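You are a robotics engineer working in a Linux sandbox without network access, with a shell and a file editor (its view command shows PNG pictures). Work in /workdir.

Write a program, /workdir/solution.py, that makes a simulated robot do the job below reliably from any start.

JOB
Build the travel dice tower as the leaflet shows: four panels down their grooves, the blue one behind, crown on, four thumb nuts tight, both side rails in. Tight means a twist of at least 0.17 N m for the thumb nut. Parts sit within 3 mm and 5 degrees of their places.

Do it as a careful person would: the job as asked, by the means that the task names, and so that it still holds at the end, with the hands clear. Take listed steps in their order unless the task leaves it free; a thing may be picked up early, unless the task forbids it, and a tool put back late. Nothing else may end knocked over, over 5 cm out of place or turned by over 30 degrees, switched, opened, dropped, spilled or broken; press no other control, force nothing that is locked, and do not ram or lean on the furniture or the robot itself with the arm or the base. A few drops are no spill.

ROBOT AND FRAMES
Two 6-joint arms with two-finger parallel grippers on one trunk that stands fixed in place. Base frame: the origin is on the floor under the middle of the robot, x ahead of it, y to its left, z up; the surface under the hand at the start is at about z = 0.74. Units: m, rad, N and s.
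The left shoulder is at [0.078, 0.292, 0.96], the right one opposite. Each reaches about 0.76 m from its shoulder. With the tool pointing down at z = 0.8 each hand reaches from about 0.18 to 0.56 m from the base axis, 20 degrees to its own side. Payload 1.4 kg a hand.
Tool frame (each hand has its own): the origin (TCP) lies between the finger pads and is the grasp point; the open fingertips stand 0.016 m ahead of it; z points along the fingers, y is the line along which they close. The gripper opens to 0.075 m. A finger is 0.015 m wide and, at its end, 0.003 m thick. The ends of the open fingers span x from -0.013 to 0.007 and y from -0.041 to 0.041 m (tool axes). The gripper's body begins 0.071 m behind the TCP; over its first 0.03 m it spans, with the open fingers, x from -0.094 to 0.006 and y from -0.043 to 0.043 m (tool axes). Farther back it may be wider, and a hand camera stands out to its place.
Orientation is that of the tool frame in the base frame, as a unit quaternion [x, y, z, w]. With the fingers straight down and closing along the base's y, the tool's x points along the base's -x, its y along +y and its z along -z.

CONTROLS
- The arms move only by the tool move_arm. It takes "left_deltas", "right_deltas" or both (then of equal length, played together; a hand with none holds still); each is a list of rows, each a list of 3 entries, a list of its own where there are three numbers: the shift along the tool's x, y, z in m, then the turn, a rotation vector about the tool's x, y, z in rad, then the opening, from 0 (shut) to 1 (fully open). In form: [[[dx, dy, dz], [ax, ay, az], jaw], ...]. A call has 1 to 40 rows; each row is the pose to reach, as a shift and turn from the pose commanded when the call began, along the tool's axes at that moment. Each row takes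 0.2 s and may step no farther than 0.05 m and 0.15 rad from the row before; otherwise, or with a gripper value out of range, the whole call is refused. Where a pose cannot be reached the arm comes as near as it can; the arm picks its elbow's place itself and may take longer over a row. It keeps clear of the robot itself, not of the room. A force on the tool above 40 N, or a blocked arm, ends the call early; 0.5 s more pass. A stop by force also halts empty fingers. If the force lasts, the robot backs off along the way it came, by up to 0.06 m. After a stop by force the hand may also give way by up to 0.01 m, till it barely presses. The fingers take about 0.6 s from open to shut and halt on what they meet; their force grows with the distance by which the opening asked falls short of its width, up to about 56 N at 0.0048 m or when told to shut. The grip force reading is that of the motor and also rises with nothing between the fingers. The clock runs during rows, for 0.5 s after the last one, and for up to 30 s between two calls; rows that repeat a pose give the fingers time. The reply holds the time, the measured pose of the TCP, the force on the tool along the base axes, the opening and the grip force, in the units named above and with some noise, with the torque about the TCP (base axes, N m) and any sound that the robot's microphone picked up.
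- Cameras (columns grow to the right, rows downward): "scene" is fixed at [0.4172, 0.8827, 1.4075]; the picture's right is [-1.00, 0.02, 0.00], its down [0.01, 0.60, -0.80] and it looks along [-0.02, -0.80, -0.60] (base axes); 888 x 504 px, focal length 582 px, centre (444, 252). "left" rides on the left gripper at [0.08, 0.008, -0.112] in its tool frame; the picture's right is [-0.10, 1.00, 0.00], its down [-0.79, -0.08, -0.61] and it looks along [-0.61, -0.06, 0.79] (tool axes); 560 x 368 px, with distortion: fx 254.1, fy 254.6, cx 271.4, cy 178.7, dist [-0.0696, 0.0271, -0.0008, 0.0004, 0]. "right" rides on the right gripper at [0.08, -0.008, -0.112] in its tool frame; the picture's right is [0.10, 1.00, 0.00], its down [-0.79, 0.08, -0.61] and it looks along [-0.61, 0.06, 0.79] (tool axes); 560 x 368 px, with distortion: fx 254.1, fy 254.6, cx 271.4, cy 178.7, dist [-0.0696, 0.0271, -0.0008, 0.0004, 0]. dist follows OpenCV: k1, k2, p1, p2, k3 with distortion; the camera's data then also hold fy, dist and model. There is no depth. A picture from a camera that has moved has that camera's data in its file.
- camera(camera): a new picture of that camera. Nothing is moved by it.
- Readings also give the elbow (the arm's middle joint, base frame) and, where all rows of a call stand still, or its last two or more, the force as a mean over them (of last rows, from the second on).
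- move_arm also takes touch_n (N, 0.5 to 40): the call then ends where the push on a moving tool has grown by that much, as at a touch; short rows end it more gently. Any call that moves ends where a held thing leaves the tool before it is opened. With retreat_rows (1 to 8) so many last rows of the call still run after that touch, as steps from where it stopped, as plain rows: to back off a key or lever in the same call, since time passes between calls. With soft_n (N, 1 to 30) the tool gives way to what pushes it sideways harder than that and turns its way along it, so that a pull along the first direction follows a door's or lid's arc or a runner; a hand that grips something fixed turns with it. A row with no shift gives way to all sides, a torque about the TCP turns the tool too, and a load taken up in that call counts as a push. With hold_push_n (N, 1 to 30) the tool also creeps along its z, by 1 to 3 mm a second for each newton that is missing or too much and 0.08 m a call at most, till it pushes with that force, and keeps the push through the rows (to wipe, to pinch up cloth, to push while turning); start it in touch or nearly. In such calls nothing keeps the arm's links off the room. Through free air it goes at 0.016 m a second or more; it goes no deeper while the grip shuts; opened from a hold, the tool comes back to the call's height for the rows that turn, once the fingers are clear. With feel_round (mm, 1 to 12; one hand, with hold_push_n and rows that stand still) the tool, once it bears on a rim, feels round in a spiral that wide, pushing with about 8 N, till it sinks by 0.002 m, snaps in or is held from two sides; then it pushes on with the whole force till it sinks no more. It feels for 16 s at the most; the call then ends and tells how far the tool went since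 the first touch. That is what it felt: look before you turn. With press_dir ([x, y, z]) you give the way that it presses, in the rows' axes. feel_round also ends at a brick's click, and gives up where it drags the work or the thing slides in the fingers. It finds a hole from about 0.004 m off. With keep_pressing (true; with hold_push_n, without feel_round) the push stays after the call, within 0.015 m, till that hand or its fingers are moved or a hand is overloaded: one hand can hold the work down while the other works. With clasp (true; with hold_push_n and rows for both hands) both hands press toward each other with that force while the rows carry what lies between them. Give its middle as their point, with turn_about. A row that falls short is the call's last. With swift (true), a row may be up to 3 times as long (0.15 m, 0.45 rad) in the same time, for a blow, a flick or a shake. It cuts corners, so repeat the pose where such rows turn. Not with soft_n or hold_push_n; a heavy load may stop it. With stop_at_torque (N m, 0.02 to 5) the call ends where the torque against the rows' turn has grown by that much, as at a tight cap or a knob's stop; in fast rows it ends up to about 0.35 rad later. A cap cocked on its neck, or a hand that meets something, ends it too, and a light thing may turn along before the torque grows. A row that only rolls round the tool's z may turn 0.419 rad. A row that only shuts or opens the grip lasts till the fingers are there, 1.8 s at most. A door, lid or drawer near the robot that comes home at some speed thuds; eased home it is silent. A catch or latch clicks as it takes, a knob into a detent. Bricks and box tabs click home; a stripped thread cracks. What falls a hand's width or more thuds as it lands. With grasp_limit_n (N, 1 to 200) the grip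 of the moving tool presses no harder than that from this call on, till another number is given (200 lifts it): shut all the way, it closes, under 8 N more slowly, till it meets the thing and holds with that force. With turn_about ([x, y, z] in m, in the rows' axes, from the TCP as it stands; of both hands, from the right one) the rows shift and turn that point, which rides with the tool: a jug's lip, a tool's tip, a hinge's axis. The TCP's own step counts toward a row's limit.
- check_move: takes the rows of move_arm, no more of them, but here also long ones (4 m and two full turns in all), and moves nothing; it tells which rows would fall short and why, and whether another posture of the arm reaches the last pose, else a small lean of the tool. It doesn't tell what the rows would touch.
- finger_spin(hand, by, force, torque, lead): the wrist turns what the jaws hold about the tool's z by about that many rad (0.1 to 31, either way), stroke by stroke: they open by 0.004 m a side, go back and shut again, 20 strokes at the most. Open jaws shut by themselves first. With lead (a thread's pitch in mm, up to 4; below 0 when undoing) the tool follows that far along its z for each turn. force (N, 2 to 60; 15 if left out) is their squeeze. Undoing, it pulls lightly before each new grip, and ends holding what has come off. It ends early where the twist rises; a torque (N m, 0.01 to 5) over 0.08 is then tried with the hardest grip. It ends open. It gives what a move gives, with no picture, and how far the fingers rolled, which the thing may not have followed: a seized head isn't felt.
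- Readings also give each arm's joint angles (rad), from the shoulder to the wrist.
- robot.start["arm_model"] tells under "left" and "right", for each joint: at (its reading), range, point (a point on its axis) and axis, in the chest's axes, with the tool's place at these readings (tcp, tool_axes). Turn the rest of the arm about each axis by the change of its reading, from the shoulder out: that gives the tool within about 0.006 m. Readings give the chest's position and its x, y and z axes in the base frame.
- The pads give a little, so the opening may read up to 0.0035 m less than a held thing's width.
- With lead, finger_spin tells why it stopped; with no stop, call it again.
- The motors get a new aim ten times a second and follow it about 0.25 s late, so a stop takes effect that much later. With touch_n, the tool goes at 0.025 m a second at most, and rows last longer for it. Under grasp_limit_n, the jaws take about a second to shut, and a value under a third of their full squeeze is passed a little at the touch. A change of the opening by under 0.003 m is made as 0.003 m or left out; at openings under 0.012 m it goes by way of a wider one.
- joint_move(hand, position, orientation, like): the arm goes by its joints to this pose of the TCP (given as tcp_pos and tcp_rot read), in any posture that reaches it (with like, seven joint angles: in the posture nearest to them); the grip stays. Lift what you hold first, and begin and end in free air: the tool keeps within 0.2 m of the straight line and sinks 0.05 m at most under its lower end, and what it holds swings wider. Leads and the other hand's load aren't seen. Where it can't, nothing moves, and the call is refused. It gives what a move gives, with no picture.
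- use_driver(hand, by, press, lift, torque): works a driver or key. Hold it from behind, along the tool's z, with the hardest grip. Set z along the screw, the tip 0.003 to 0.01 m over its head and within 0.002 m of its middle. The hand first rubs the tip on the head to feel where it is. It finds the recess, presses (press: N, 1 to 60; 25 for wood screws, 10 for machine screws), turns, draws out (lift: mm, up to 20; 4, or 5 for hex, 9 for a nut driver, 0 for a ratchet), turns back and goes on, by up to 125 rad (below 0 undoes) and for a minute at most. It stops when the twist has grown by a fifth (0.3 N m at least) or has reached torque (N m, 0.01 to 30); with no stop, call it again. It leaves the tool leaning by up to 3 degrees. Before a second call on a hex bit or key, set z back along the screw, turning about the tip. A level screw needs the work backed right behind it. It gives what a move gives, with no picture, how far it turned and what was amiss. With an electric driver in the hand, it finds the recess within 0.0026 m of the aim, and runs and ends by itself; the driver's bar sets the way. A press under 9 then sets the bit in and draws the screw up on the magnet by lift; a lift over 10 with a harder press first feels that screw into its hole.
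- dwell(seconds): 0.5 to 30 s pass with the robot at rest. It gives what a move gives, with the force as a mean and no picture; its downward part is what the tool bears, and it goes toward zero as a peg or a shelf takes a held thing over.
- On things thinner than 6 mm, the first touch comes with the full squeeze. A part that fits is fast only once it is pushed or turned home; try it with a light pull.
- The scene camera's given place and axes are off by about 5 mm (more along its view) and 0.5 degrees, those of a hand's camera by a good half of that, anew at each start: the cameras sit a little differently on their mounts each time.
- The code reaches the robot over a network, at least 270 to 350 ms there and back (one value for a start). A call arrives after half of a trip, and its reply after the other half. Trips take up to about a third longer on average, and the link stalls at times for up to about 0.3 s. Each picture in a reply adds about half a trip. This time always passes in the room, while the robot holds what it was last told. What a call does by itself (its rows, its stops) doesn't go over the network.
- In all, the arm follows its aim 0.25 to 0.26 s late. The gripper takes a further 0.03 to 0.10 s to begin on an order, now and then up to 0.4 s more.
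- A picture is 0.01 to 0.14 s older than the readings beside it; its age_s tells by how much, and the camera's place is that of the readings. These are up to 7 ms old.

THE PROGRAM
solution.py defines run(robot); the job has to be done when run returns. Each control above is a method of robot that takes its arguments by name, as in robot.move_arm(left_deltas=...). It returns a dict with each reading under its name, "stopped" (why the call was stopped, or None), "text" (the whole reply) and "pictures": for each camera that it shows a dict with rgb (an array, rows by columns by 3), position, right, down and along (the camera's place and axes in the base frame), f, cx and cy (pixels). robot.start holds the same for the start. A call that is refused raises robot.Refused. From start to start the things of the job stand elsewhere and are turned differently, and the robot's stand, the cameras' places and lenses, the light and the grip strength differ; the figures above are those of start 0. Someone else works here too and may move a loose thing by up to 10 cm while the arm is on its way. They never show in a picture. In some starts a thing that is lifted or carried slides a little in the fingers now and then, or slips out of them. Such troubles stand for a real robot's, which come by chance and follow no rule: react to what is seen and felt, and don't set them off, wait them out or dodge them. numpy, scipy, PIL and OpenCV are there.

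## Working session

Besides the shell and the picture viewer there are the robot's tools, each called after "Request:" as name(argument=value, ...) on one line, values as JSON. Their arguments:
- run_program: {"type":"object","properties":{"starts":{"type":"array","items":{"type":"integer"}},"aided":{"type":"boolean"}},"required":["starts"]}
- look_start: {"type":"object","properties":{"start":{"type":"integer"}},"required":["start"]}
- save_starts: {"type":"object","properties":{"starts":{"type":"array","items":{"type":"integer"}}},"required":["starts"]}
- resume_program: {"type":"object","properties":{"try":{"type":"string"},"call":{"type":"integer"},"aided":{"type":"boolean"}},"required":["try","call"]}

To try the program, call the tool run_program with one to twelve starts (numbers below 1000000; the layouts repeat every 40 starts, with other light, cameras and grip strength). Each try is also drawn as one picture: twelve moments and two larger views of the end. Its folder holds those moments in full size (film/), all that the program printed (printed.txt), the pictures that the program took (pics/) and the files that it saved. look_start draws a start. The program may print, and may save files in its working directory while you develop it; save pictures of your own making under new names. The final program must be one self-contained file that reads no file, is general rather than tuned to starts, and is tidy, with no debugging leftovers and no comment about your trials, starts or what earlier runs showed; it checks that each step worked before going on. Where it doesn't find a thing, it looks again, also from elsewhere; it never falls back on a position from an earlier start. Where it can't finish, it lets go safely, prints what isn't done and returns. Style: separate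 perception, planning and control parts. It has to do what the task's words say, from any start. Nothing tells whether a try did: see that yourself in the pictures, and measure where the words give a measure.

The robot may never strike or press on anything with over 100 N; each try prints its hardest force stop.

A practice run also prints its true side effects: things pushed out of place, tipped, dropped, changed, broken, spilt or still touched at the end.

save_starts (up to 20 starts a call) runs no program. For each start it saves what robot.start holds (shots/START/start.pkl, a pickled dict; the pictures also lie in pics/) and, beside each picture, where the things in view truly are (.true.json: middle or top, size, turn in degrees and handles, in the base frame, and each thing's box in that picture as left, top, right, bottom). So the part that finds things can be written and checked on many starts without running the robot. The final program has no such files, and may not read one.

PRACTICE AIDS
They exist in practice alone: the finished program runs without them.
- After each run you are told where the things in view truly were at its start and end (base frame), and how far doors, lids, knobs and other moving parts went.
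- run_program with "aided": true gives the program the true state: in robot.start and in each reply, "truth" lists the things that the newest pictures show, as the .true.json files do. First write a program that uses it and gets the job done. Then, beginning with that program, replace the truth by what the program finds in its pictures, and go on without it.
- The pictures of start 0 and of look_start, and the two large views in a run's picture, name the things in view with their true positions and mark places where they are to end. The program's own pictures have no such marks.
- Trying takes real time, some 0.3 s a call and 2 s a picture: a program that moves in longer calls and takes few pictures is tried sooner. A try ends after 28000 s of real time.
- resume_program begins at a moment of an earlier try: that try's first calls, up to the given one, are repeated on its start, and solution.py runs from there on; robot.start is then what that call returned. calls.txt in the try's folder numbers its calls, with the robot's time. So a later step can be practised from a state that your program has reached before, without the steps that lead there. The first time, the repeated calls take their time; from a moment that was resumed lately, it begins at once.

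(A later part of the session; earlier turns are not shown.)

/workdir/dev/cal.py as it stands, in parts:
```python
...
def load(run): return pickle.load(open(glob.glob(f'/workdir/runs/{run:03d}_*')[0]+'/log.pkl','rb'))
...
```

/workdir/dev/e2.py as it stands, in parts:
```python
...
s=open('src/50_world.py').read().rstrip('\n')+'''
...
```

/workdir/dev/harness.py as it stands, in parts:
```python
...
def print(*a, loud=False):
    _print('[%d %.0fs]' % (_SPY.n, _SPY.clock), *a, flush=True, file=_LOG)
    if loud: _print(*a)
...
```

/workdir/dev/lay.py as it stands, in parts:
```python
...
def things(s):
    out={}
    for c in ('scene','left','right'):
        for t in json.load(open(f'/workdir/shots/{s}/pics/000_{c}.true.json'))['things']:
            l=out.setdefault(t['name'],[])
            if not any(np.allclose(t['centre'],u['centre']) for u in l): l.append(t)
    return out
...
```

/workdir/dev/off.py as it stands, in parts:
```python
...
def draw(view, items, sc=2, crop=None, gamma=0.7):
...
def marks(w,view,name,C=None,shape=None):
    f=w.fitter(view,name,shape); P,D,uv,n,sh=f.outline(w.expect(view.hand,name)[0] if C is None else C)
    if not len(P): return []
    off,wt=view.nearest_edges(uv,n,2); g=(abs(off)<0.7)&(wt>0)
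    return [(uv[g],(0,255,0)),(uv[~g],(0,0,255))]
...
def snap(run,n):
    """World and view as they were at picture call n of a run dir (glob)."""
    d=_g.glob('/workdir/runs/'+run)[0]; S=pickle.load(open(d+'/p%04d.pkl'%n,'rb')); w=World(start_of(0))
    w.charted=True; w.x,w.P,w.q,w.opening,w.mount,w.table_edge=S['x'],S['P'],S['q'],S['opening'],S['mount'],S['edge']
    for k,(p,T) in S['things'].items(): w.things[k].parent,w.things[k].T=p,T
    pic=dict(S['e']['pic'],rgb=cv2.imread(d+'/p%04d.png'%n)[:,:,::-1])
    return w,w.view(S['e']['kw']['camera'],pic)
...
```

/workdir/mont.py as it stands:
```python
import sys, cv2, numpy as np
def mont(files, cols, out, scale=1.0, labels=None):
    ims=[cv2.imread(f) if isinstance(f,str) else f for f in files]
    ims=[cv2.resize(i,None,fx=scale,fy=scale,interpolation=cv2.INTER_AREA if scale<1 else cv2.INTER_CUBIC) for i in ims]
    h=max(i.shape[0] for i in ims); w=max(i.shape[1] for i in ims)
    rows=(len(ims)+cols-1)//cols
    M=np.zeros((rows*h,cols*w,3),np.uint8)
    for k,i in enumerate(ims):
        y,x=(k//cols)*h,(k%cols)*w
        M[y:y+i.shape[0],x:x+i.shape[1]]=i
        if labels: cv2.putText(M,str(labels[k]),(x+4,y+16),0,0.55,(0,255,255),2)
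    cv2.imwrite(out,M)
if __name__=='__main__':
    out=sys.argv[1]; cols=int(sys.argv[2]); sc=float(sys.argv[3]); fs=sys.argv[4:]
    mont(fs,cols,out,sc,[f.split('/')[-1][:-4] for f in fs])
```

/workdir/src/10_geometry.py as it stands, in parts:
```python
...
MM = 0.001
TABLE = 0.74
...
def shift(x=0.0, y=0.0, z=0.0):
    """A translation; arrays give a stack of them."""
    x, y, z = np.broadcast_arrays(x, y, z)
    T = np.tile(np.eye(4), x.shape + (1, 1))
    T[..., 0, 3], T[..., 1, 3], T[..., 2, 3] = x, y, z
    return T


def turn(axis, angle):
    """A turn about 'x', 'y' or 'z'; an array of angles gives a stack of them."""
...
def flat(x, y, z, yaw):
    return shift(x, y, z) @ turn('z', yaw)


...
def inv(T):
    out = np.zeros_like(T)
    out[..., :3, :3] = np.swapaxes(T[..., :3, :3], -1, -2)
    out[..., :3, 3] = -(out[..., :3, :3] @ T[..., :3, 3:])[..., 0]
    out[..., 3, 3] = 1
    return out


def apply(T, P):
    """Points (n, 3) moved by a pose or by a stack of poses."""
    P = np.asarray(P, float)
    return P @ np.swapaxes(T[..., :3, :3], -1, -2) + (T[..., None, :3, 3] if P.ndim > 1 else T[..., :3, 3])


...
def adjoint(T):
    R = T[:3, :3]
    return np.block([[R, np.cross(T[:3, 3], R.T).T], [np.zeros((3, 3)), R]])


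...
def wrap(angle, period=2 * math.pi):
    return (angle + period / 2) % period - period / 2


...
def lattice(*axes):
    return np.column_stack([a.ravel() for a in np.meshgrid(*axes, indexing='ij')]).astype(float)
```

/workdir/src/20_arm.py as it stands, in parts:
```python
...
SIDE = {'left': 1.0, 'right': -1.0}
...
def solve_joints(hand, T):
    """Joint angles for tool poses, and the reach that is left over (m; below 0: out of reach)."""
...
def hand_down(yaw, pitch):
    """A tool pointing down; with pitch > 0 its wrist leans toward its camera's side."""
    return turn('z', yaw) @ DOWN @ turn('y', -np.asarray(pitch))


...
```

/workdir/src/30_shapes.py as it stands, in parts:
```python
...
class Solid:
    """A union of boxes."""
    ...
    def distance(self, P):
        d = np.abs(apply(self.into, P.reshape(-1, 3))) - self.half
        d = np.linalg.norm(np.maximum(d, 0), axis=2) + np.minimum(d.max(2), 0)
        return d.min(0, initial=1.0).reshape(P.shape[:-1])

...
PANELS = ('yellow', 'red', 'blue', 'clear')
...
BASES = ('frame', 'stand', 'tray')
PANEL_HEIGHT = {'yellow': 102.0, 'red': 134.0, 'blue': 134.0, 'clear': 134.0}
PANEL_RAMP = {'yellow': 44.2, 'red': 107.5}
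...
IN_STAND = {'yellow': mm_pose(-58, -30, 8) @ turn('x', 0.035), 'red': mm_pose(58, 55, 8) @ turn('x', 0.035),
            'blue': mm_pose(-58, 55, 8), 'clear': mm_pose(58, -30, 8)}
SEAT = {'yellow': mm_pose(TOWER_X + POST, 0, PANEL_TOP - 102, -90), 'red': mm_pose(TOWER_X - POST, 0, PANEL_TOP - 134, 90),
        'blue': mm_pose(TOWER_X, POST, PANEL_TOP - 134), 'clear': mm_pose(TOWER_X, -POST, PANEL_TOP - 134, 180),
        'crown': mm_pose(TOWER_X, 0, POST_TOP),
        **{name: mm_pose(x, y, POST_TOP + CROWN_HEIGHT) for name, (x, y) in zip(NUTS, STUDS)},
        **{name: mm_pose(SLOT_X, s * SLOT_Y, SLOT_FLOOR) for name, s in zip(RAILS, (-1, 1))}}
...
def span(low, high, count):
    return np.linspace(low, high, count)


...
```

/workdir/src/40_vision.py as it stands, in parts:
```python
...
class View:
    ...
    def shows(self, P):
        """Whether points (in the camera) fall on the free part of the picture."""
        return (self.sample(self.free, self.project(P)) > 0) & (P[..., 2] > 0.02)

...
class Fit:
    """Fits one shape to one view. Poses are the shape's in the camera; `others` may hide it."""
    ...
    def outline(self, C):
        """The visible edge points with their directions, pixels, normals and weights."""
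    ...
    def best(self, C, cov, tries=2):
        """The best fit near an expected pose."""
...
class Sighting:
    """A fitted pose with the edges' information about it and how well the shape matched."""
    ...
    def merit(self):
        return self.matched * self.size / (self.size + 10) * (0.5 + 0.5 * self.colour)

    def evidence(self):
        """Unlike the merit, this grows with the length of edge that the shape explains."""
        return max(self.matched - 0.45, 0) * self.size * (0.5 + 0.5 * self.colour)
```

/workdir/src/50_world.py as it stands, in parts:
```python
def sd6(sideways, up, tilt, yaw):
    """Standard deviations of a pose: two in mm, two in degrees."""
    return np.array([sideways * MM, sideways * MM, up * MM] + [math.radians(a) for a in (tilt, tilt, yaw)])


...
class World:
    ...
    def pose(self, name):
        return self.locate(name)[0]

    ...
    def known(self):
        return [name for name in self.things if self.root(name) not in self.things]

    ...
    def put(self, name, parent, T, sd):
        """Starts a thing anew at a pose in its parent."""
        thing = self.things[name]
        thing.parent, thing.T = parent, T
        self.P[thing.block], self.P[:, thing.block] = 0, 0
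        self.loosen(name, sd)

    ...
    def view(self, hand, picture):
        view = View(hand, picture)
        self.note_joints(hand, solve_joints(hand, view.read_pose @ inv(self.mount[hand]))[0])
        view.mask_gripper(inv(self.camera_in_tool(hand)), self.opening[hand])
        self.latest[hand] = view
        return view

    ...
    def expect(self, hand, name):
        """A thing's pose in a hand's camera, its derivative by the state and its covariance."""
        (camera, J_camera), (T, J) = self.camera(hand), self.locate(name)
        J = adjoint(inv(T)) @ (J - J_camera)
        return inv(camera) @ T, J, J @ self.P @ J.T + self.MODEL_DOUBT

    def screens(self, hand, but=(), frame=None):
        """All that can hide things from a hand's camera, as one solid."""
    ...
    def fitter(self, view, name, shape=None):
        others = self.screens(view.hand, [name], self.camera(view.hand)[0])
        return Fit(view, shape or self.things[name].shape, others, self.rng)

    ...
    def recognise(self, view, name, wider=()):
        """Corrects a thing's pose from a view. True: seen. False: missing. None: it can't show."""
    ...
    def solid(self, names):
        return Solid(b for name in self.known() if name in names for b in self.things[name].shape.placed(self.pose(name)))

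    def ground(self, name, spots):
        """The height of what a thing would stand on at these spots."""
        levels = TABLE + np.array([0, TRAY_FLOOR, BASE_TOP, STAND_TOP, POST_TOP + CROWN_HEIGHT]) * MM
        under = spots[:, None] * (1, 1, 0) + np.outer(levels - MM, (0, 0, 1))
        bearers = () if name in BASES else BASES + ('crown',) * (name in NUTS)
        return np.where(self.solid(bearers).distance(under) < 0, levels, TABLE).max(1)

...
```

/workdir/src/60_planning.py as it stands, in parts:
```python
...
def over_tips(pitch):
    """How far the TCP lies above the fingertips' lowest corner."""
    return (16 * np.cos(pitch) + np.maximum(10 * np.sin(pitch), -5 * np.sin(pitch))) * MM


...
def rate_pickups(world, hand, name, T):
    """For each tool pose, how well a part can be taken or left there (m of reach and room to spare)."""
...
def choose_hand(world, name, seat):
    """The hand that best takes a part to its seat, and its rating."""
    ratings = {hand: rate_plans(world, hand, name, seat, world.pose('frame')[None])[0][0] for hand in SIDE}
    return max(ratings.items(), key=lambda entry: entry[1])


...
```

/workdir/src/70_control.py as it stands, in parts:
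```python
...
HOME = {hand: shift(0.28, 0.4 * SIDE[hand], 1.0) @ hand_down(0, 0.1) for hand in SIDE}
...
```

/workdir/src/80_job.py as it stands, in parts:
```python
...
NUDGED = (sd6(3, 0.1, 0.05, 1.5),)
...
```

```bash
cd /workdir; cat show.py; ls runs | grep 029; for d in runs/029*; do grep -h DROPPED $d/log.txt | cut -c1-220; ls $d/ck_dropped* | xargs -n1 basename | tr '\n' ' '; echo $d; done; python - <<'E'
import pickle
L=pickle.load(open('/workdir/runs/029_start8156/calls.pkl','rb'))
for e in L[::-1]:
    t=[x for x in e['r'].get('truth') or [] if 'yellow' in x['name']]
    if t: print(e['n'],t); break
E
```

```text
# show.py RUNGLOB n1 n2 .. [sc=1] [cols=3] [names=a,b] [raw] [fit] [crop=x0,y0,x1,y1] : overlays of the believed world on picture calls
exec(open('/workdir/dev/off.py').read())
a=dict(x.split('=',1) for x in sys.argv[2:] if '=' in x); ims=[]; ns=[int(x) for x in sys.argv[2:] if x.isdigit()]
if not ns: ns=[int(f[-8:-4]) for f in sorted(_g.glob('/workdir/runs/'+sys.argv[1]+'/p[0-9]*.png'))]
for n in ns:
    w,v=snap(sys.argv[1],n); names=[k.replace('_',' ') for k in a['names'].split(',')] if 'names' in a else w.known()
    if 'fit' in sys.argv:
        for k in names: print(n,k,w.recognise(v,k,SHOVED))
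    crop=tuple(map(int,a['crop'].split(','))) if 'crop' in a else None
    ims.append(draw(v,[] if 'raw' in sys.argv else [m for k in names for m in marks(w,v,k)],int(a.get('sc',1)),crop))
mont(ims,int(a.get('cols',3)),'/workdir/v/m.png',float(a.get('z',1)),ns)
029_start10157
029_start11158
029_start1142
029_start141
029_start14138
029_start2143
029_start3144
029_start4147
029_start5149
029_start6152
029_start7154
029_start8156
    print('DROPPED', name, 'row', _ROW, 'call', _SPY.n, at.round(3), [(x['name'][-5:], x['centre'], x['tilt']) for x in _SPY.truth or [] if _TRUE[name] in x['name'] or x['tilt'] > 5], loud=True)
ck_dropped_blue.pkl runs/029_start10157
    print('DROPPED', name, 'row', _ROW, 'call', _SPY.n, at.round(3), [(x['name'][-5:], x['centre'], x['tilt']) for x in _SPY.truth or [] if _TRUE[name] in x['name'] or x['tilt'] > 5], loud=True)
ck_dropped_clear.pkl runs/029_start11158
    print('DROPPED', name, 'row', _ROW, 'call', _SPY.n, at.round(3), [(x['name'][-5:], x['centre'], x['tilt']) for x in _SPY.truth or [] if _TRUE[name] in x['name'] or x['tilt'] > 5], loud=True)
ck_dropped_red.pkl runs/029_start1142
[74 224s] DROPPED yellow row 0 call 74 [0.382 0.382 0.778] [('panel', [0.366, 0.379, 0.798], 2)]
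[94 268s] DROPPED crown row 0 call 94 [ 0.455 -0.171  0.774] [('crown', [0.461, -0.172, 0.752], 0)]
ck_dropped_crown.pkl ck_dropped_yellow.pkl runs/029_start141
    print('DROPPED', name, 'row', _ROW, 'call', _SPY.n, at.round(3), [(x['name'][-5:], x['centre'], x['tilt']) for x in _SPY.truth or [] if _TRUE[name] in x['name'] or x['tilt'] > 5], loud=True)
ck_dropped_blue.pkl runs/029_start14138
    print('DROPPED', name, 'row', _ROW, 'call', _SPY.n, at.round(3), [(x['name'][-5:], x['centre'], x['tilt']) for x in _SPY.truth or [] if _TRUE[name] in x['name'] or x['tilt'] > 5], loud=True)
ck_dropped_blue.pkl runs/029_start2143
    print('DROPPED', name, 'row', _ROW, 'call', _SPY.n, at.round(3), [(x['name'][-5:], x['centre'], x['tilt']) for x in _SPY.truth or [] if _TRUE[name] in x['name'] or x['tilt'] > 5], loud=True)
ck_dropped_clear.pkl runs/029_start3144
[67 209s] DROPPED yellow row 3 call 67 [0.387 0.391 0.901] [('panel', [0.347, 0.409, 0.798], 2)]
[89 264s] DROPPED rail 1 row 3 call 89 [ 0.364 -0.088  0.816] [(' rail', [0.39, -0.278, 0.761], 0), (' rail', [0.383, -0.152, 0.761], 0)]
ck_dropped_rail_1.pkl ck_dropped_yellow.pkl runs/029_start4147
[94 264s] DROPPED red row 3 call 94 [0.451 0.271 0.889] [('panel', [0.445, 0.284, 0.813], 30)]
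[116 313s] DROPPED rail 1 row 3 call 116 [ 0.378 -0.255  0.854] [('panel', [0.445, 0.284, 0.813], 30), (' rail', [0.385, -0.283, 0.761], 0), (' rail', [0.387, -0.157, 0.761], 0)]
ck_dropped_rail_1.pkl ck_dropped_red.pkl runs/029_start5149
[123 332s] DROPPED blue row 3 call 123 [0.525 0.307 0.794] [('panel', [0.595, 0.32, 0.76], 103)]
[146 380s] DROPPED crown row 3 call 146 [ 0.531 -0.209  0.913] [('panel', [0.595, 0.32, 0.76], 103), ('crown', [0.532, -0.212, 0.752], 0)]
ck_dropped_blue.pkl ck_dropped_crown.pkl runs/029_start6152
[185 499s] DROPPED clear row 3 call 185 [0.447 0.23  0.885] [('panel', [0.404, 0.374, 0.768], 90)]
[207 548s] DROPPED rail 1 row 3 call 207 [ 0.428 -0.314  0.925] [('panel', [0.404, 0.374, 0.768], 90), (' rail', [0.439, -0.3, 0.761], 0), (' rail', [0.426, -0.175, 0.761], 0)]
ck_dropped_clear.pkl ck_dropped_rail_1.pkl runs/029_start7154
[90 266s] DROPPED yellow row 8 call 90 [0.5   0.514 1.126] [('panel', [0.363, 0.314, 0.759], 105)]
[113 321s] DROPPED rail 1 row 8 call 113 [ 0.38  -0.094  0.8  ] [('panel', [0.363, 0.314, 0.759], 105), (' rail', [0.428, -0.343, 0.761], 0), (' rail', [0.408, -0.18, 0.765], 5)]
ck_dropped_rail_1.pkl ck_dropped_yellow.pkl runs/029_start8156
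113 [{'name': 'short yellow panel', 'centre': [0.363, 0.314, 0.759], 'size': [0.079, 0.053, 0.102], 'yaw': 22.0, 'tilt': 105, 'foot_top_z': [0.72, 0.798]}]
```

```bash
cd /workdir; cat > dev/drops.py <<'E'
# picture numbers after each drop of run 029
DROPS=[('029_start5149','red'),('029_start6152','blue'),('029_start7154','clear'),('029_start8156','yellow'),('029_start10157','blue'),('029_start11158','clear'),('029_start14138','blue')]
def pics_after(run,name):
    d='/workdir/runs/'+run; n=pickle.load(open(d+'/ck_dropped_%s.pkl'%name.replace(' ','_'),'rb'))[0]
    ns=sorted(int(f[-8:-4]) for f in _g.glob(d+'/p[0-9]*.png'))
    return [k for k in ns if k>n][:4]
def truth_of(run,name,n):
    L=pickle.load(open('/workdir/runs/'+run+'/calls.pkl','rb')); out=None
    for e in L:
        t=[x for x in e['r'].get('truth') or [] if name in x['name']]
        if t and e['n']<=n: out=t[0]
    return out
E
python - <<'E'
exec(open('/workdir/dev/off.py').read()); exec(open('/workdir/dev/drops.py').read())
ims=[];lab=[]
for run,name in DROPS:
    ns=pics_after(run,name); print(run,name,ns,truth_of(run,name,ns[-1]))
    for n in ns[::2]:
        w,v=snap(run,n); ims.append(draw(v,[],1)); lab.append(n)
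mont(ims,4,'/workdir/v/m.png',0.85,lab)
E
```

```text
029_start5149 red [87, 89, 91, 93] {'name': 'tall red panel', 'centre': [0.445, 0.284, 0.813], 'size': [0.079, 0.053, 0.134], 'yaw': -90.0, 'tilt': 30, 'foot_top_z': [0.741, 0.885]}
029_start6152 blue [116, 118, 120, 122] {'name': 'blue panel', 'centre': [0.595, 0.32, 0.76], 'size': [0.079, 0.005, 0.134], 'yaw': -108.0, 'tilt': 103, 'foot_top_z': [0.74, 0.78]}
029_start7154 clear [178, 180, 182, 184] {'name': 'clear panel', 'centre': [0.404, 0.374, 0.768], 'size': [0.079, 0.005, 0.134], 'yaw': -176.0, 'tilt': 90, 'foot_top_z': [0.766, 0.771]}
029_start8156 yellow [83, 85, 87, 89] {'name': 'short yellow panel', 'centre': [0.363, 0.314, 0.759], 'size': [0.079, 0.053, 0.102], 'yaw': 22.0, 'tilt': 105, 'foot_top_z': [0.72, 0.798]}
029_start10157 blue [126, 128, 130, 132] {'name': 'blue panel', 'centre': [0.464, 0.1, 0.742], 'size': [0.079, 0.005, 0.134], 'yaw': 93.0, 'tilt': 90, 'foot_top_z': [0.74, 0.745]}
029_start11158 clear [162, 164, 166, 168] {'name': 'clear panel', 'centre': [0.296, 0.48, 0.779], 'size': [0.079, 0.005, 0.134], 'yaw': -170.0, 'tilt': 90, 'foot_top_z': [0.74, 0.819]}
029_start14138 blue [118, 120, 122, 124] {'name': 'blue panel', 'centre': [0.391, -0.092, 0.779], 'size': [0.079, 0.005, 0.134], 'yaw': -173.0, 'tilt': 90, 'foot_top_z': [0.74, 0.819]}
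```

View /workdir/v/m.png

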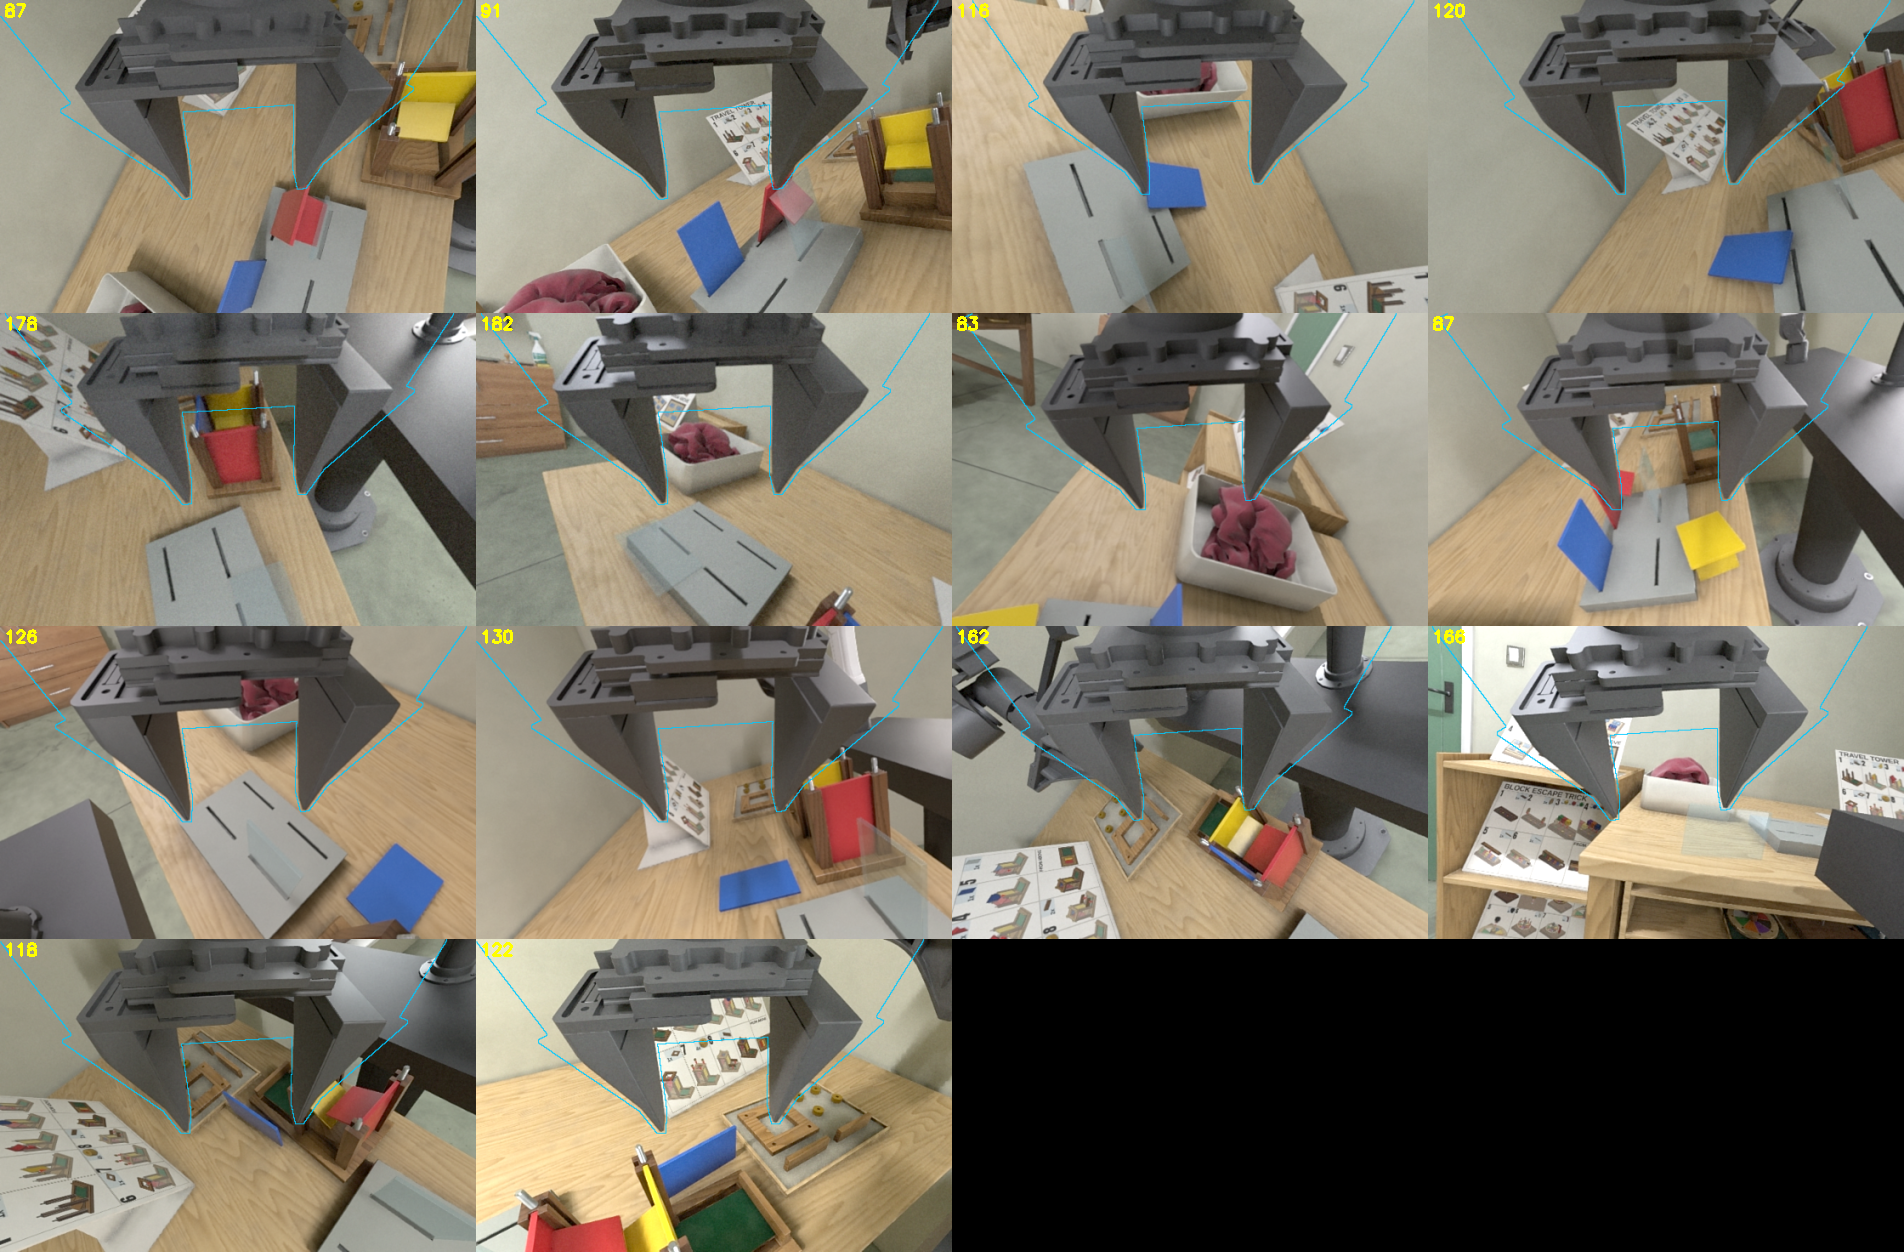

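```bash
cd /workdir; cat dev/ed.py; cat > dev/t24.py <<'E'
exec(open('/workdir/dev/off.py').read()); exec(open('/workdir/dev/drops.py').read())
def tumbles(name,shape):
    count = 16 if name in PANEL_RAMP else 5
    T = turn('x', np.arange(count) * math.pi / 8)[:, None] @ turn('y', np.array([0, math.pi / 2]))
    T = T.reshape(-1,4,4) @ pose(None,-shape.middle)
    return shift(0, 0, -apply(T, shape.points)[..., 2].min(1)) @ T
def scan2(self, view, name, centre, reach, lean, keep=1):
        fit = self.fitter(view, name)
        shape, period = fit.shape, 2 * math.pi
        camera, J_camera = self.camera(view.hand)
        step = np.clip(shape.radius / 8, 5 * MM, 14 * MM)
        offsets = np.arange(-reach, reach + 1e-9, step)
        spots = lattice(centre[0] + offsets, centre[1] + offsets, [TABLE])
        spots[:, 2] = self.ground(name, spots)
        body = apply(lean,np.vstack([shape.middle, (shape.corners + shape.middle) / 2]))
        spots = spots[view.shows(apply(inv(camera), spots[:, None] + body)).mean(1) > 0.3]
        spots = spots[self.screens(view.hand, [name]).distance(spots + body[0]) > 0.5 * shape.extent.min()]
        if not len(spots): return []
        places, scores = [], []
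        for yaw in np.linspace(0, period, max(1, int(period * shape.radius / step / 1.3)), endpoint=False):
            typical = inv(camera) @ flat(*spots.mean(0), yaw) @ lean
            scores.append(Fit(view, shape, Solid([]), self.rng).scores(typical, inv(camera) @ flat(*spots.T, yaw) @ lean, 4, 70))
            places.append(np.column_stack([spots, np.full(len(spots), yaw)]))
        places, scores, found = np.vstack(places), np.concatenate(scores), []
        for _ in range(keep):
            place = places[scores.argmax()]
            scores[(np.linalg.norm(places[:, :2] - place[:2], axis=1) < max(3 * step, 0.025)) & (np.abs(wrap(places[:, 3] - place[3], period or 1)) < 0.35)] = -1
            T = flat(*place)
            about = adjoint(inv(lean) @ pose(None,body[0]))
            cov = about @ np.diag(sd6(8, 10, 7, 6) ** 2) @ about.T
            seen = fit.best(inv(camera) @ T @ lean, cov)
            if seen and seen.merit() > 0.3:
                found.append(max(seen, fit.best(seen.C, 0.2 * cov) or seen, key=Sighting.merit))
        return found
if __name__=='__main__':
  for run,name in [DROPS[int(k)] for k in sys.argv[1:]]:
    ns=pics_after(run,name); tr=truth_of(run,name,ns[-1]); c=np.array(tr['centre']); print(run,name,c,tr['tilt'])
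    for n in ns:
        w,v=snap(run,n); t=time.process_time(); sh=w.things[name].shape
        for b in BASES: w.recognise(v,b,NUDGED)
        F=[s for L in tumbles(name,sh) for s in scan2(w,v,name,c+[0.03,0.02,0],0.14,L,2 if name not in PANEL_RAMP else 1)]
        F.sort(key=Sighting.evidence,reverse=True); cam=w.camera(v.hand)[0]
        print(' ',n,'%.0fs'%(time.process_time()-t),' | '.join('e%.0f m%.2f d%.0f t%.0f'%(s.evidence(),s.merit(),1e3*np.linalg.norm(apply(cam@s.C,sh.middle)-c),math.degrees(math.acos((cam@s.C)[2,2]))) for s in F[:5]),flush=True)
E
(python dev/t24.py 0 1 2 > /tmp/a.txt & python dev/t24.py 3 4 5 6 > /tmp/b.txt; wait); cat /tmp/a.txt /tmp/b.txt
```

```text
def sub(f,a,b):
    f='/workdir/src/'+[x for x in __import__('os').listdir('/workdir/src') if x.startswith(str(f))][0] if isinstance(f,int) else f
    s=open(f).read(); assert s.count(a)==1,(f,a,s.count(a)); open(f,'w').write(s.replace(a,b))
def cut(f,a,b,new):
    """replace from a up to (not including) b"""
    f='/workdir/src/'+[x for x in __import__('os').listdir('/workdir/src') if x.startswith(str(f))][0] if isinstance(f,int) else f
    s=open(f).read(); assert s.count(a)==1,(f,a,s.count(a)); i=s.index(a); j=len(s) if b is None else s.index(b,i+1); open(f,'w').write(s[:i]+new+s[j:])
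029_start5149 red [0.445 0.284 0.813] 30
  87 24s e40 m0.69 d22 t175 | e24 m0.55 d57 t89 | e24 m0.66 d45 t164 | e24 m0.53 d16 t25 | e21 m0.56 d39 t5
  89 25s e69 m0.86 d3 t29 | e16 m0.65 d102 t46 | e10 m0.47 d53 t75 | e9 m0.36 d50 t94 | e9 m0.45 d86 t107
  91 23s e33 m0.73 d101 t96 | e26 m0.68 d128 t72 | e24 m0.78 d145 t18 | e24 m0.62 d122 t26 | e21 m0.45 d88 t113
  93 25s e89 m0.90 d9 t29 | e87 m0.90 d8 t28 | e45 m0.81 d50 t152 | e45 m0.77 d97 t96 | e40 m0.81 d153 t87
029_start6152 blue [0.595 0.32  0.76 ] 103
  116 11s e49 m0.83 d7 t77 | e49 m0.83 d7 t77 | e48 m0.82 d7 t77 | e48 m0.83 d7 t103 | e48 m0.83 d7 t103
  118 12s e81 m0.88 d8 t102 | e80 m0.87 d8 t78 | e79 m0.86 d8 t78 | e78 m0.86 d8 t102 | e78 m0.86 d8 t102
  120 12s e43 m0.66 d6 t102 | e42 m0.66 d6 t102 | e42 m0.66 d6 t78 | e41 m0.65 d6 t78 | e41 m0.65 d6 t102
  122 13s e56 m0.72 d8 t103 | e52 m0.69 d8 t102 | e51 m0.69 d8 t78 | e50 m0.75 d19 t102 | e50 m0.68 d8 t78
029_start7154 clear [0.404 0.374 0.768] 90
  178 10s e45 m0.75 d136 t6 | e31 m0.57 d135 t62 | e25 m0.57 d138 t91 | e22 m0.58 d146 t49 | e21 m0.53 d138 t88
  180 13s e47 m0.75 d139 t87 | e45 m0.63 d84 t31 | e40 m0.69 d138 t85 | e30 m0.59 d73 t73 | e28 m0.58 d137 t89
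  182 12s e51 m0.68 d137 t26 | e51 m0.68 d134 t91 | e50 m0.67 d134 t89 | e50 m0.67 d134 t91 | e50 m0.67 d135 t89
  184 11s e37 m0.65 d78 t90 | e26 m0.57 d88 t91 | e25 m0.61 d75 t90 | e25 m0.59 d65 t87 | e24 m0.57 d93 t90
029_start8156 yellow [0.363 0.314 0.759] 105
  83 18s e27 m0.66 d27 t22 | e13 m0.56 d44 t134 | e11 m0.48 d43 t129 | e11 m0.46 d29 t89 | e3 m0.41 d43 t83
  85 29s e56 m0.71 d15 t105 | e55 m0.71 d15 t105 | e55 m0.70 d15 t105 | e49 m0.68 d14 t75 | e31 m0.65 d17 t73
  87 27s e78 m0.85 d18 t105 | e76 m0.84 d18 t105 | e43 m0.71 d17 t76 | e32 m0.56 d22 t90 | e28 m0.59 d22 t41
  89 30s e51 m0.73 d14 t105 | e31 m0.63 d6 t82 | e31 m0.63 d6 t82 | e29 m0.60 d18 t97 | e16 m0.54 d25 t68
029_start10157 blue [0.464 0.1   0.742] 90
  126 12s e72 m0.85 d15 t89 | e72 m0.85 d15 t89 | e72 m0.85 d15 t89 | e72 m0.85 d15 t89 | e72 m0.85 d15 t89
  128 12s e73 m0.86 d16 t90 | e72 m0.86 d16 t90 | e71 m0.85 d16 t90 | e71 m0.85 d16 t90 | e71 m0.85 d16 t90
  130 12s e40 m0.68 d17 t90 | e40 m0.68 d17 t90 | e40 m0.68 d17 t90 | e40 m0.68 d17 t90 | e40 m0.68 d17 t90
  132 13s e63 m0.79 d15 t89 | e62 m0.78 d15 t89 | e60 m0.78 d15 t91 | e60 m0.78 d15 t91 | e60 m0.77 d15 t89
029_start11158 clear [0.296 0.48  0.779] 90
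  162 1s 
  164 12s e87 m0.91 d77 t86 | e54 m0.70 d53 t93 | e52 m0.87 d46 t18 | e29 m0.61 d132 t102 | e28 m0.61 d162 t84
  166 12s e70 m0.76 d105 t81 | e49 m0.74 d139 t105 | e45 m0.82 d156 t91 | e43 m0.66 d104 t89 | e42 m0.80 d168 t87
  168 11s e42 m0.63 d119 t91 | e37 m0.66 d58 t87 | e37 m0.63 d140 t98 | e36 m0.65 d85 t98 | e35 m0.65 d84 t81
029_start14138 blue [ 0.391 -0.092  0.779] 90
  118 11s e53 m0.83 d16 t95 | e52 m0.82 d28 t92 | e52 m0.81 d19 t86 | e47 m0.68 d11 t89 | e42 m0.84 d26 t20
  120 11s e90 m0.94 d9 t90 | e90 m0.94 d9 t90 | e90 m0.94 d9 t90 | e47 m0.88 d54 t92 | e40 m0.85 d43 t36
  122 11s e73 m0.93 d9 t90 | e73 m0.93 d9 t90 | e73 m0.93 d8 t89 | e73 m0.93 d10 t90 | e61 m0.91 d66 t91
  124 9s e62 m0.77 d12 t90 | e58 m0.73 d11 t90 | e47 m0.67 d26 t22 | e45 m0.87 d34 t49 | e38 m0.71 d21 t21
```

```bash
cd /workdir; cat > dev/t25.py <<'E'
import sys; A=sys.argv[1:]; __name__='x'
exec(open('/workdir/dev/t24.py').read())
import copy
def bare(w,v):
    u=copy.copy(v); u.cache={}; m=np.zeros_like(v.free)
    for k in w.known():
        f=w.fitter(v,k)
        for p in f.outline(w.expect(v.hand,k)[0])[2]: cv2.circle(m,tuple(np.rint(p).astype(int).tolist()),3,1,-1)
    u.free=v.free*(1-m); return u
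ims=[]
for run,name in [DROPS[int(k)] for k in A]:
    ns=pics_after(run,name); tr=truth_of(run,name,ns[-1]); c=np.array(tr['centre']); print(run,name,c,tr['tilt'])
    for n in ns:
        w,v=snap(run,n); t=time.process_time(); sh=w.things[name].shape
        for b in BASES: w.recognise(v,b,NUDGED)
        u=bare(w,v)
        F=[s for L in tumbles(name,sh) for s in scan2(w,u,name,c+[0.03,0.02,0],0.14,L,2 if name not in PANEL_RAMP else 1)]
        F.sort(key=Sighting.evidence,reverse=True); cam=w.camera(v.hand)[0]
        print(' ',n,'%.0fs'%(time.process_time()-t),' | '.join('e%.0f m%.2f d%.0f t%.0f'%(s.evidence(),s.merit(),1e3*np.linalg.norm(apply(cam@s.C,sh.middle)-c),math.degrees(math.acos((cam@s.C)[2,2]))) for s in F[:5]),flush=True)
        ims.append(draw(v,marks(w,v,name,F[0].C) if F else [],1))
mont(ims,2,'/workdir/v/m%s.png'%A[0],1.4,list(range(len(ims))))
E
(python dev/t25.py 2 > /tmp/a.txt & python dev/t25.py 5 > /tmp/b.txt; wait); cat /tmp/a.txt /tmp/b.txt; python -c "
import cv2,numpy as np
cv2.imwrite('v/m.png',cv2.resize(np.vstack([cv2.imread('v/m2.png'),cv2.imread('v/m5.png')]),None,fx=.8,fy=.8))"
```

```text
029_start7154 clear [0.404 0.374 0.768] 90
  178 8s e34 m0.66 d127 t18 | e33 m0.69 d190 t20 | e31 m0.61 d127 t72 | e31 m0.65 d149 t92 | e31 m0.60 d129 t81
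  180 10s e44 m0.64 d72 t73 | e42 m0.63 d77 t73 | e42 m0.65 d72 t63 | e42 m0.69 d135 t91 | e39 m0.62 d81 t37
  182 10s e52 m0.68 d137 t26 | e35 m0.63 d150 t42 | e32 m0.64 d177 t5 | e28 m0.57 d159 t50 | e26 m0.62 d183 t90
  184 9s e36 m0.65 d276 t92 | e32 m0.63 d276 t92 | e28 m0.55 d146 t88 | e24 m0.66 d214 t103 | e19 m0.55 d215 t30
029_start11158 clear [0.296 0.48  0.779] 90
  162 1s 
  164 10s e89 m0.92 d90 t90 | e85 m0.92 d54 t82 | e84 m0.91 d57 t83 | e55 m0.71 d72 t101 | e52 m0.87 d46 t18
  166 10s e74 m0.77 d100 t100 | e72 m0.77 d104 t81 | e70 m0.76 d108 t99 | e44 m0.67 d114 t90 | e43 m0.81 d170 t92
  168 10s e41 m0.68 d48 t18 | e39 m0.63 d137 t97 | e38 m0.68 d127 t101 | e37 m0.67 d125 t93 | e35 m0.65 d85 t97
```

View /workdir/v/m.png

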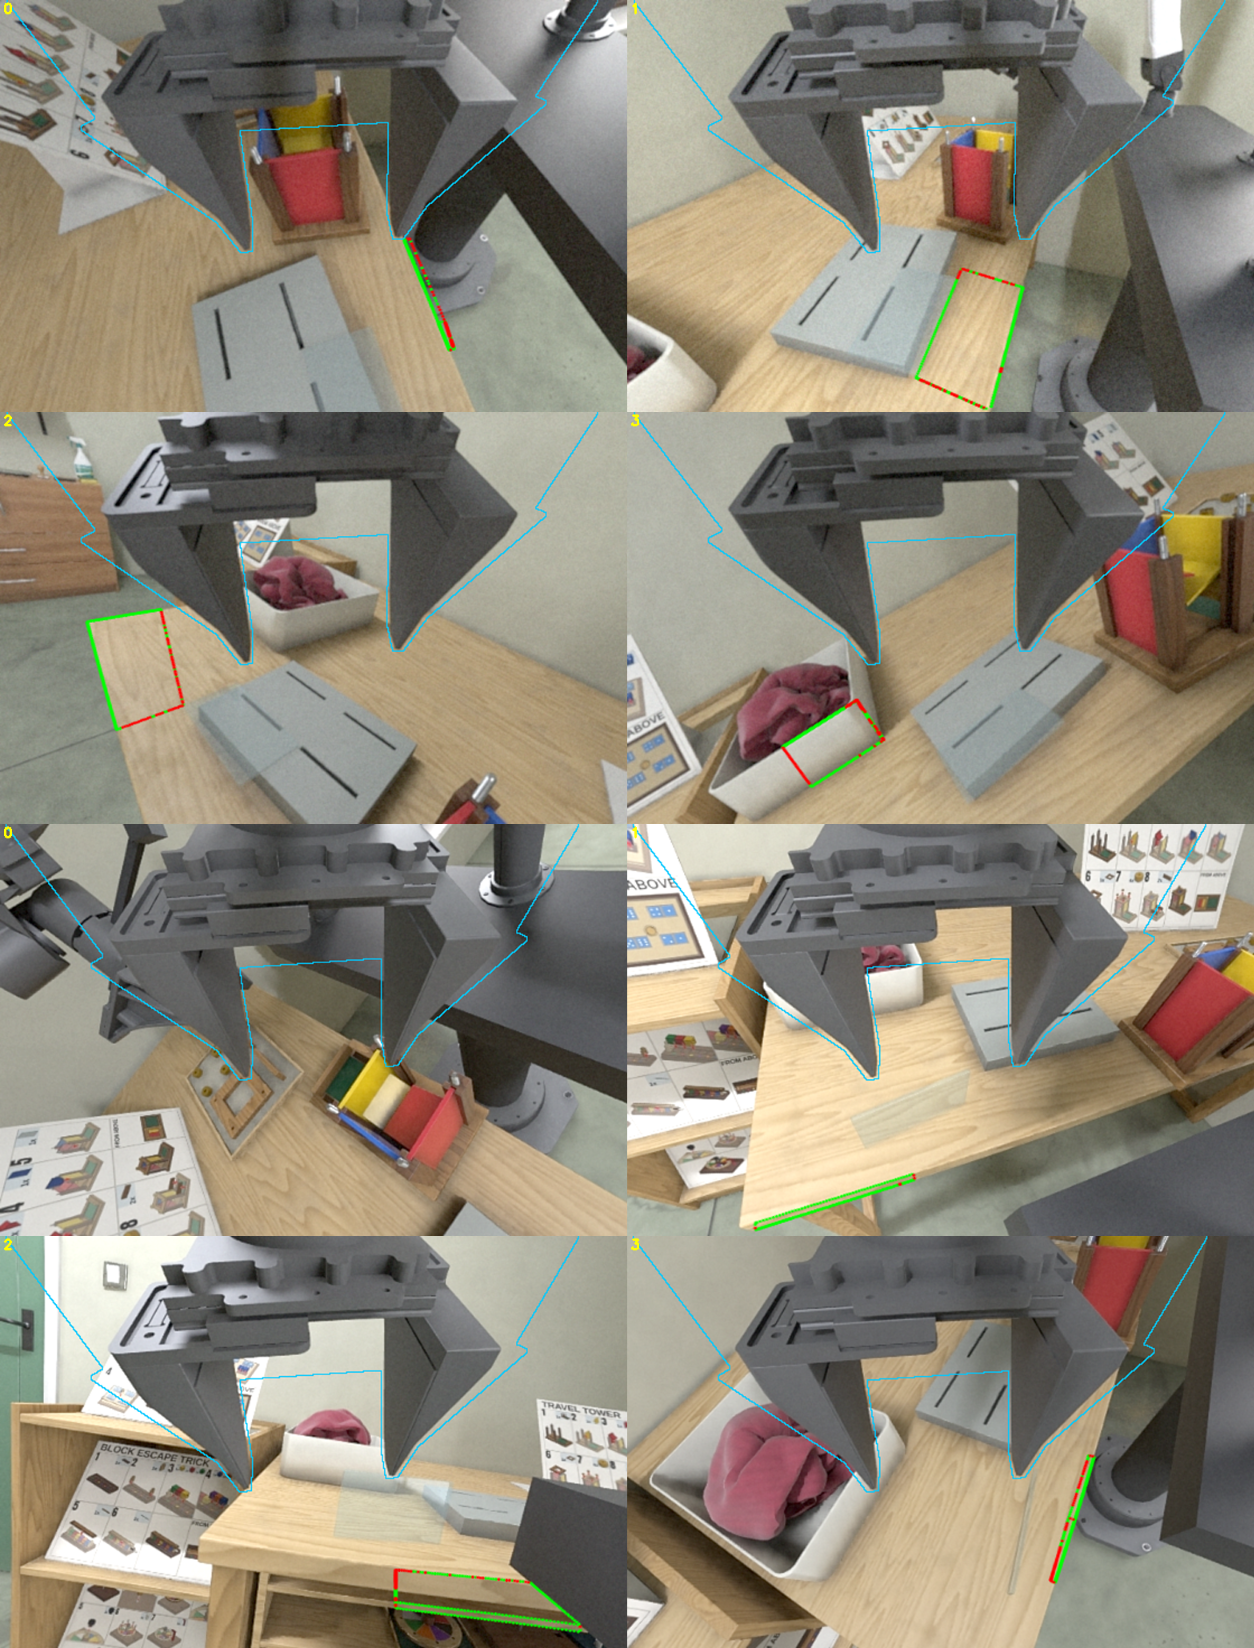

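```bash
cd /workdir; cat > dev/t26.py <<'E'
import sys; A=sys.argv[1:]; __name__='x'
exec(open('/workdir/dev/t24.py').read())
g0=grips_for
def wide(name):
    x, deeper, yaw, pitch = lattice(span(-33, 33, 7) * MM, [0] + [14 * MM, 28 * MM] * (name != 'red'), [0,math.pi], np.arange(-1.4, 1.45, 0.1)).T
    G = shift(x, 0, PANEL_HEIGHT[name] * MM - 21 * MM - deeper + np.maximum(over_tips(pitch),10*MM)) @ hand_down(yaw, pitch)
    return G, 0.008*abs(pitch)+0.15*abs(x)
grips_for=wide
rng=np.random.default_rng(1)
for run,name in [DROPS[int(k)] for k in A]:
    ns=pics_after(run,name); w,v=snap(run,ns[-1]); sh=w.things[name].shape
    for h in SIDE: w.q[h]=solve_joints(h,HOME[h])[0]
    FL=pose(None,sh.middle)@turn('y',math.pi)@pose(None,-sh.middle)
    L=tumbles(name,sh)[1]; st=w.pose('stand'); fr=w.pose('frame'); res=[]
    while len(res)<14:
        u=rng.random(); p=st[:2,3]*u+fr[:2,3]*(1-u)+rng.normal(0,.08,2)+[0.03,0]; T=flat(*p,TABLE,rng.uniform(0,6.3))@L
        if w.solid(w.things).distance(apply(T,sh.points)).min()<0.003 or apply(T,sh.points)[:,0].min()<w.table_edge: continue
        r=[];r2=[]
        for F in [np.eye(4)]+[FL]*(name not in PANEL_RAMP):
            w.put(name,None,T@F,sd6(1,1,1,1)); r.append(choose_hand(w,name,SEAT[name])[1])
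            G=wide(name)[0]
            for h in SIDE:
                take=rate_pickups(w,h,name,w.pose(name)@G); ok=take>0
                if not ok.any(): continue
                for k in PANELS[:PANELS.index(name)+1]:
                  for a in (0,math.pi):
                    r2.append(np.minimum(take[ok],rate_pickups(w,h,name,st@IN_STAND[k]@turn('z',a)@G[ok])).max())
        res.append((max(r)*1e3,max(r2,default=-1)*1e3))
    print(run,name,' '.join('%.0f/%.0f'%x for x in res),flush=True)
E
(python dev/t26.py 0 1 > /tmp/a.txt & python dev/t26.py 3 4 6 > /tmp/b.txt; wait); cat /tmp/a.txt /tmp/b.txt
```

```text
029_start5149 red 37/42 -1000/-1000 -1000/6 -1000/-1 12/-22 25/13 -1000/-11 -1000/-1000 36/16 -1000/-11 -1000/4 -1000/-1000 -1000/-11 -1000/-1000
029_start6152 blue -1000/-45 -1000/-29 -1000/39 -1000/10 -1000/45 25/28 37/58 9/-8 -1000/-2 1/39 -1000/-34 -1000/13 -1000/-45 -1000/-1000
029_start8156 yellow -106/60 -1000/-1000 -1000/3 -1000/-1000 -152/6 -1000/-1000 -1000/-1000 -1000/-1000 -1000/-1000 -1000/-1000 -1000/-28 -1000/-51 -1000/-1000 -130/44
029_start10157 blue 36/59 34/46 -1000/16 -1000/2 -1000/80 -1000/-7 -1000/18 -1000/-7 37/55 -1000/-1000 -2/66 2/16 25/41 -1000/16
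029_start14138 blue -1000/-1000 36/80 -1000/17 5/37 1/10 -1000/53 36/55 36/87 7/75 -1000/-1000 30/33 -1000/10 -0/3 -1000/21
```

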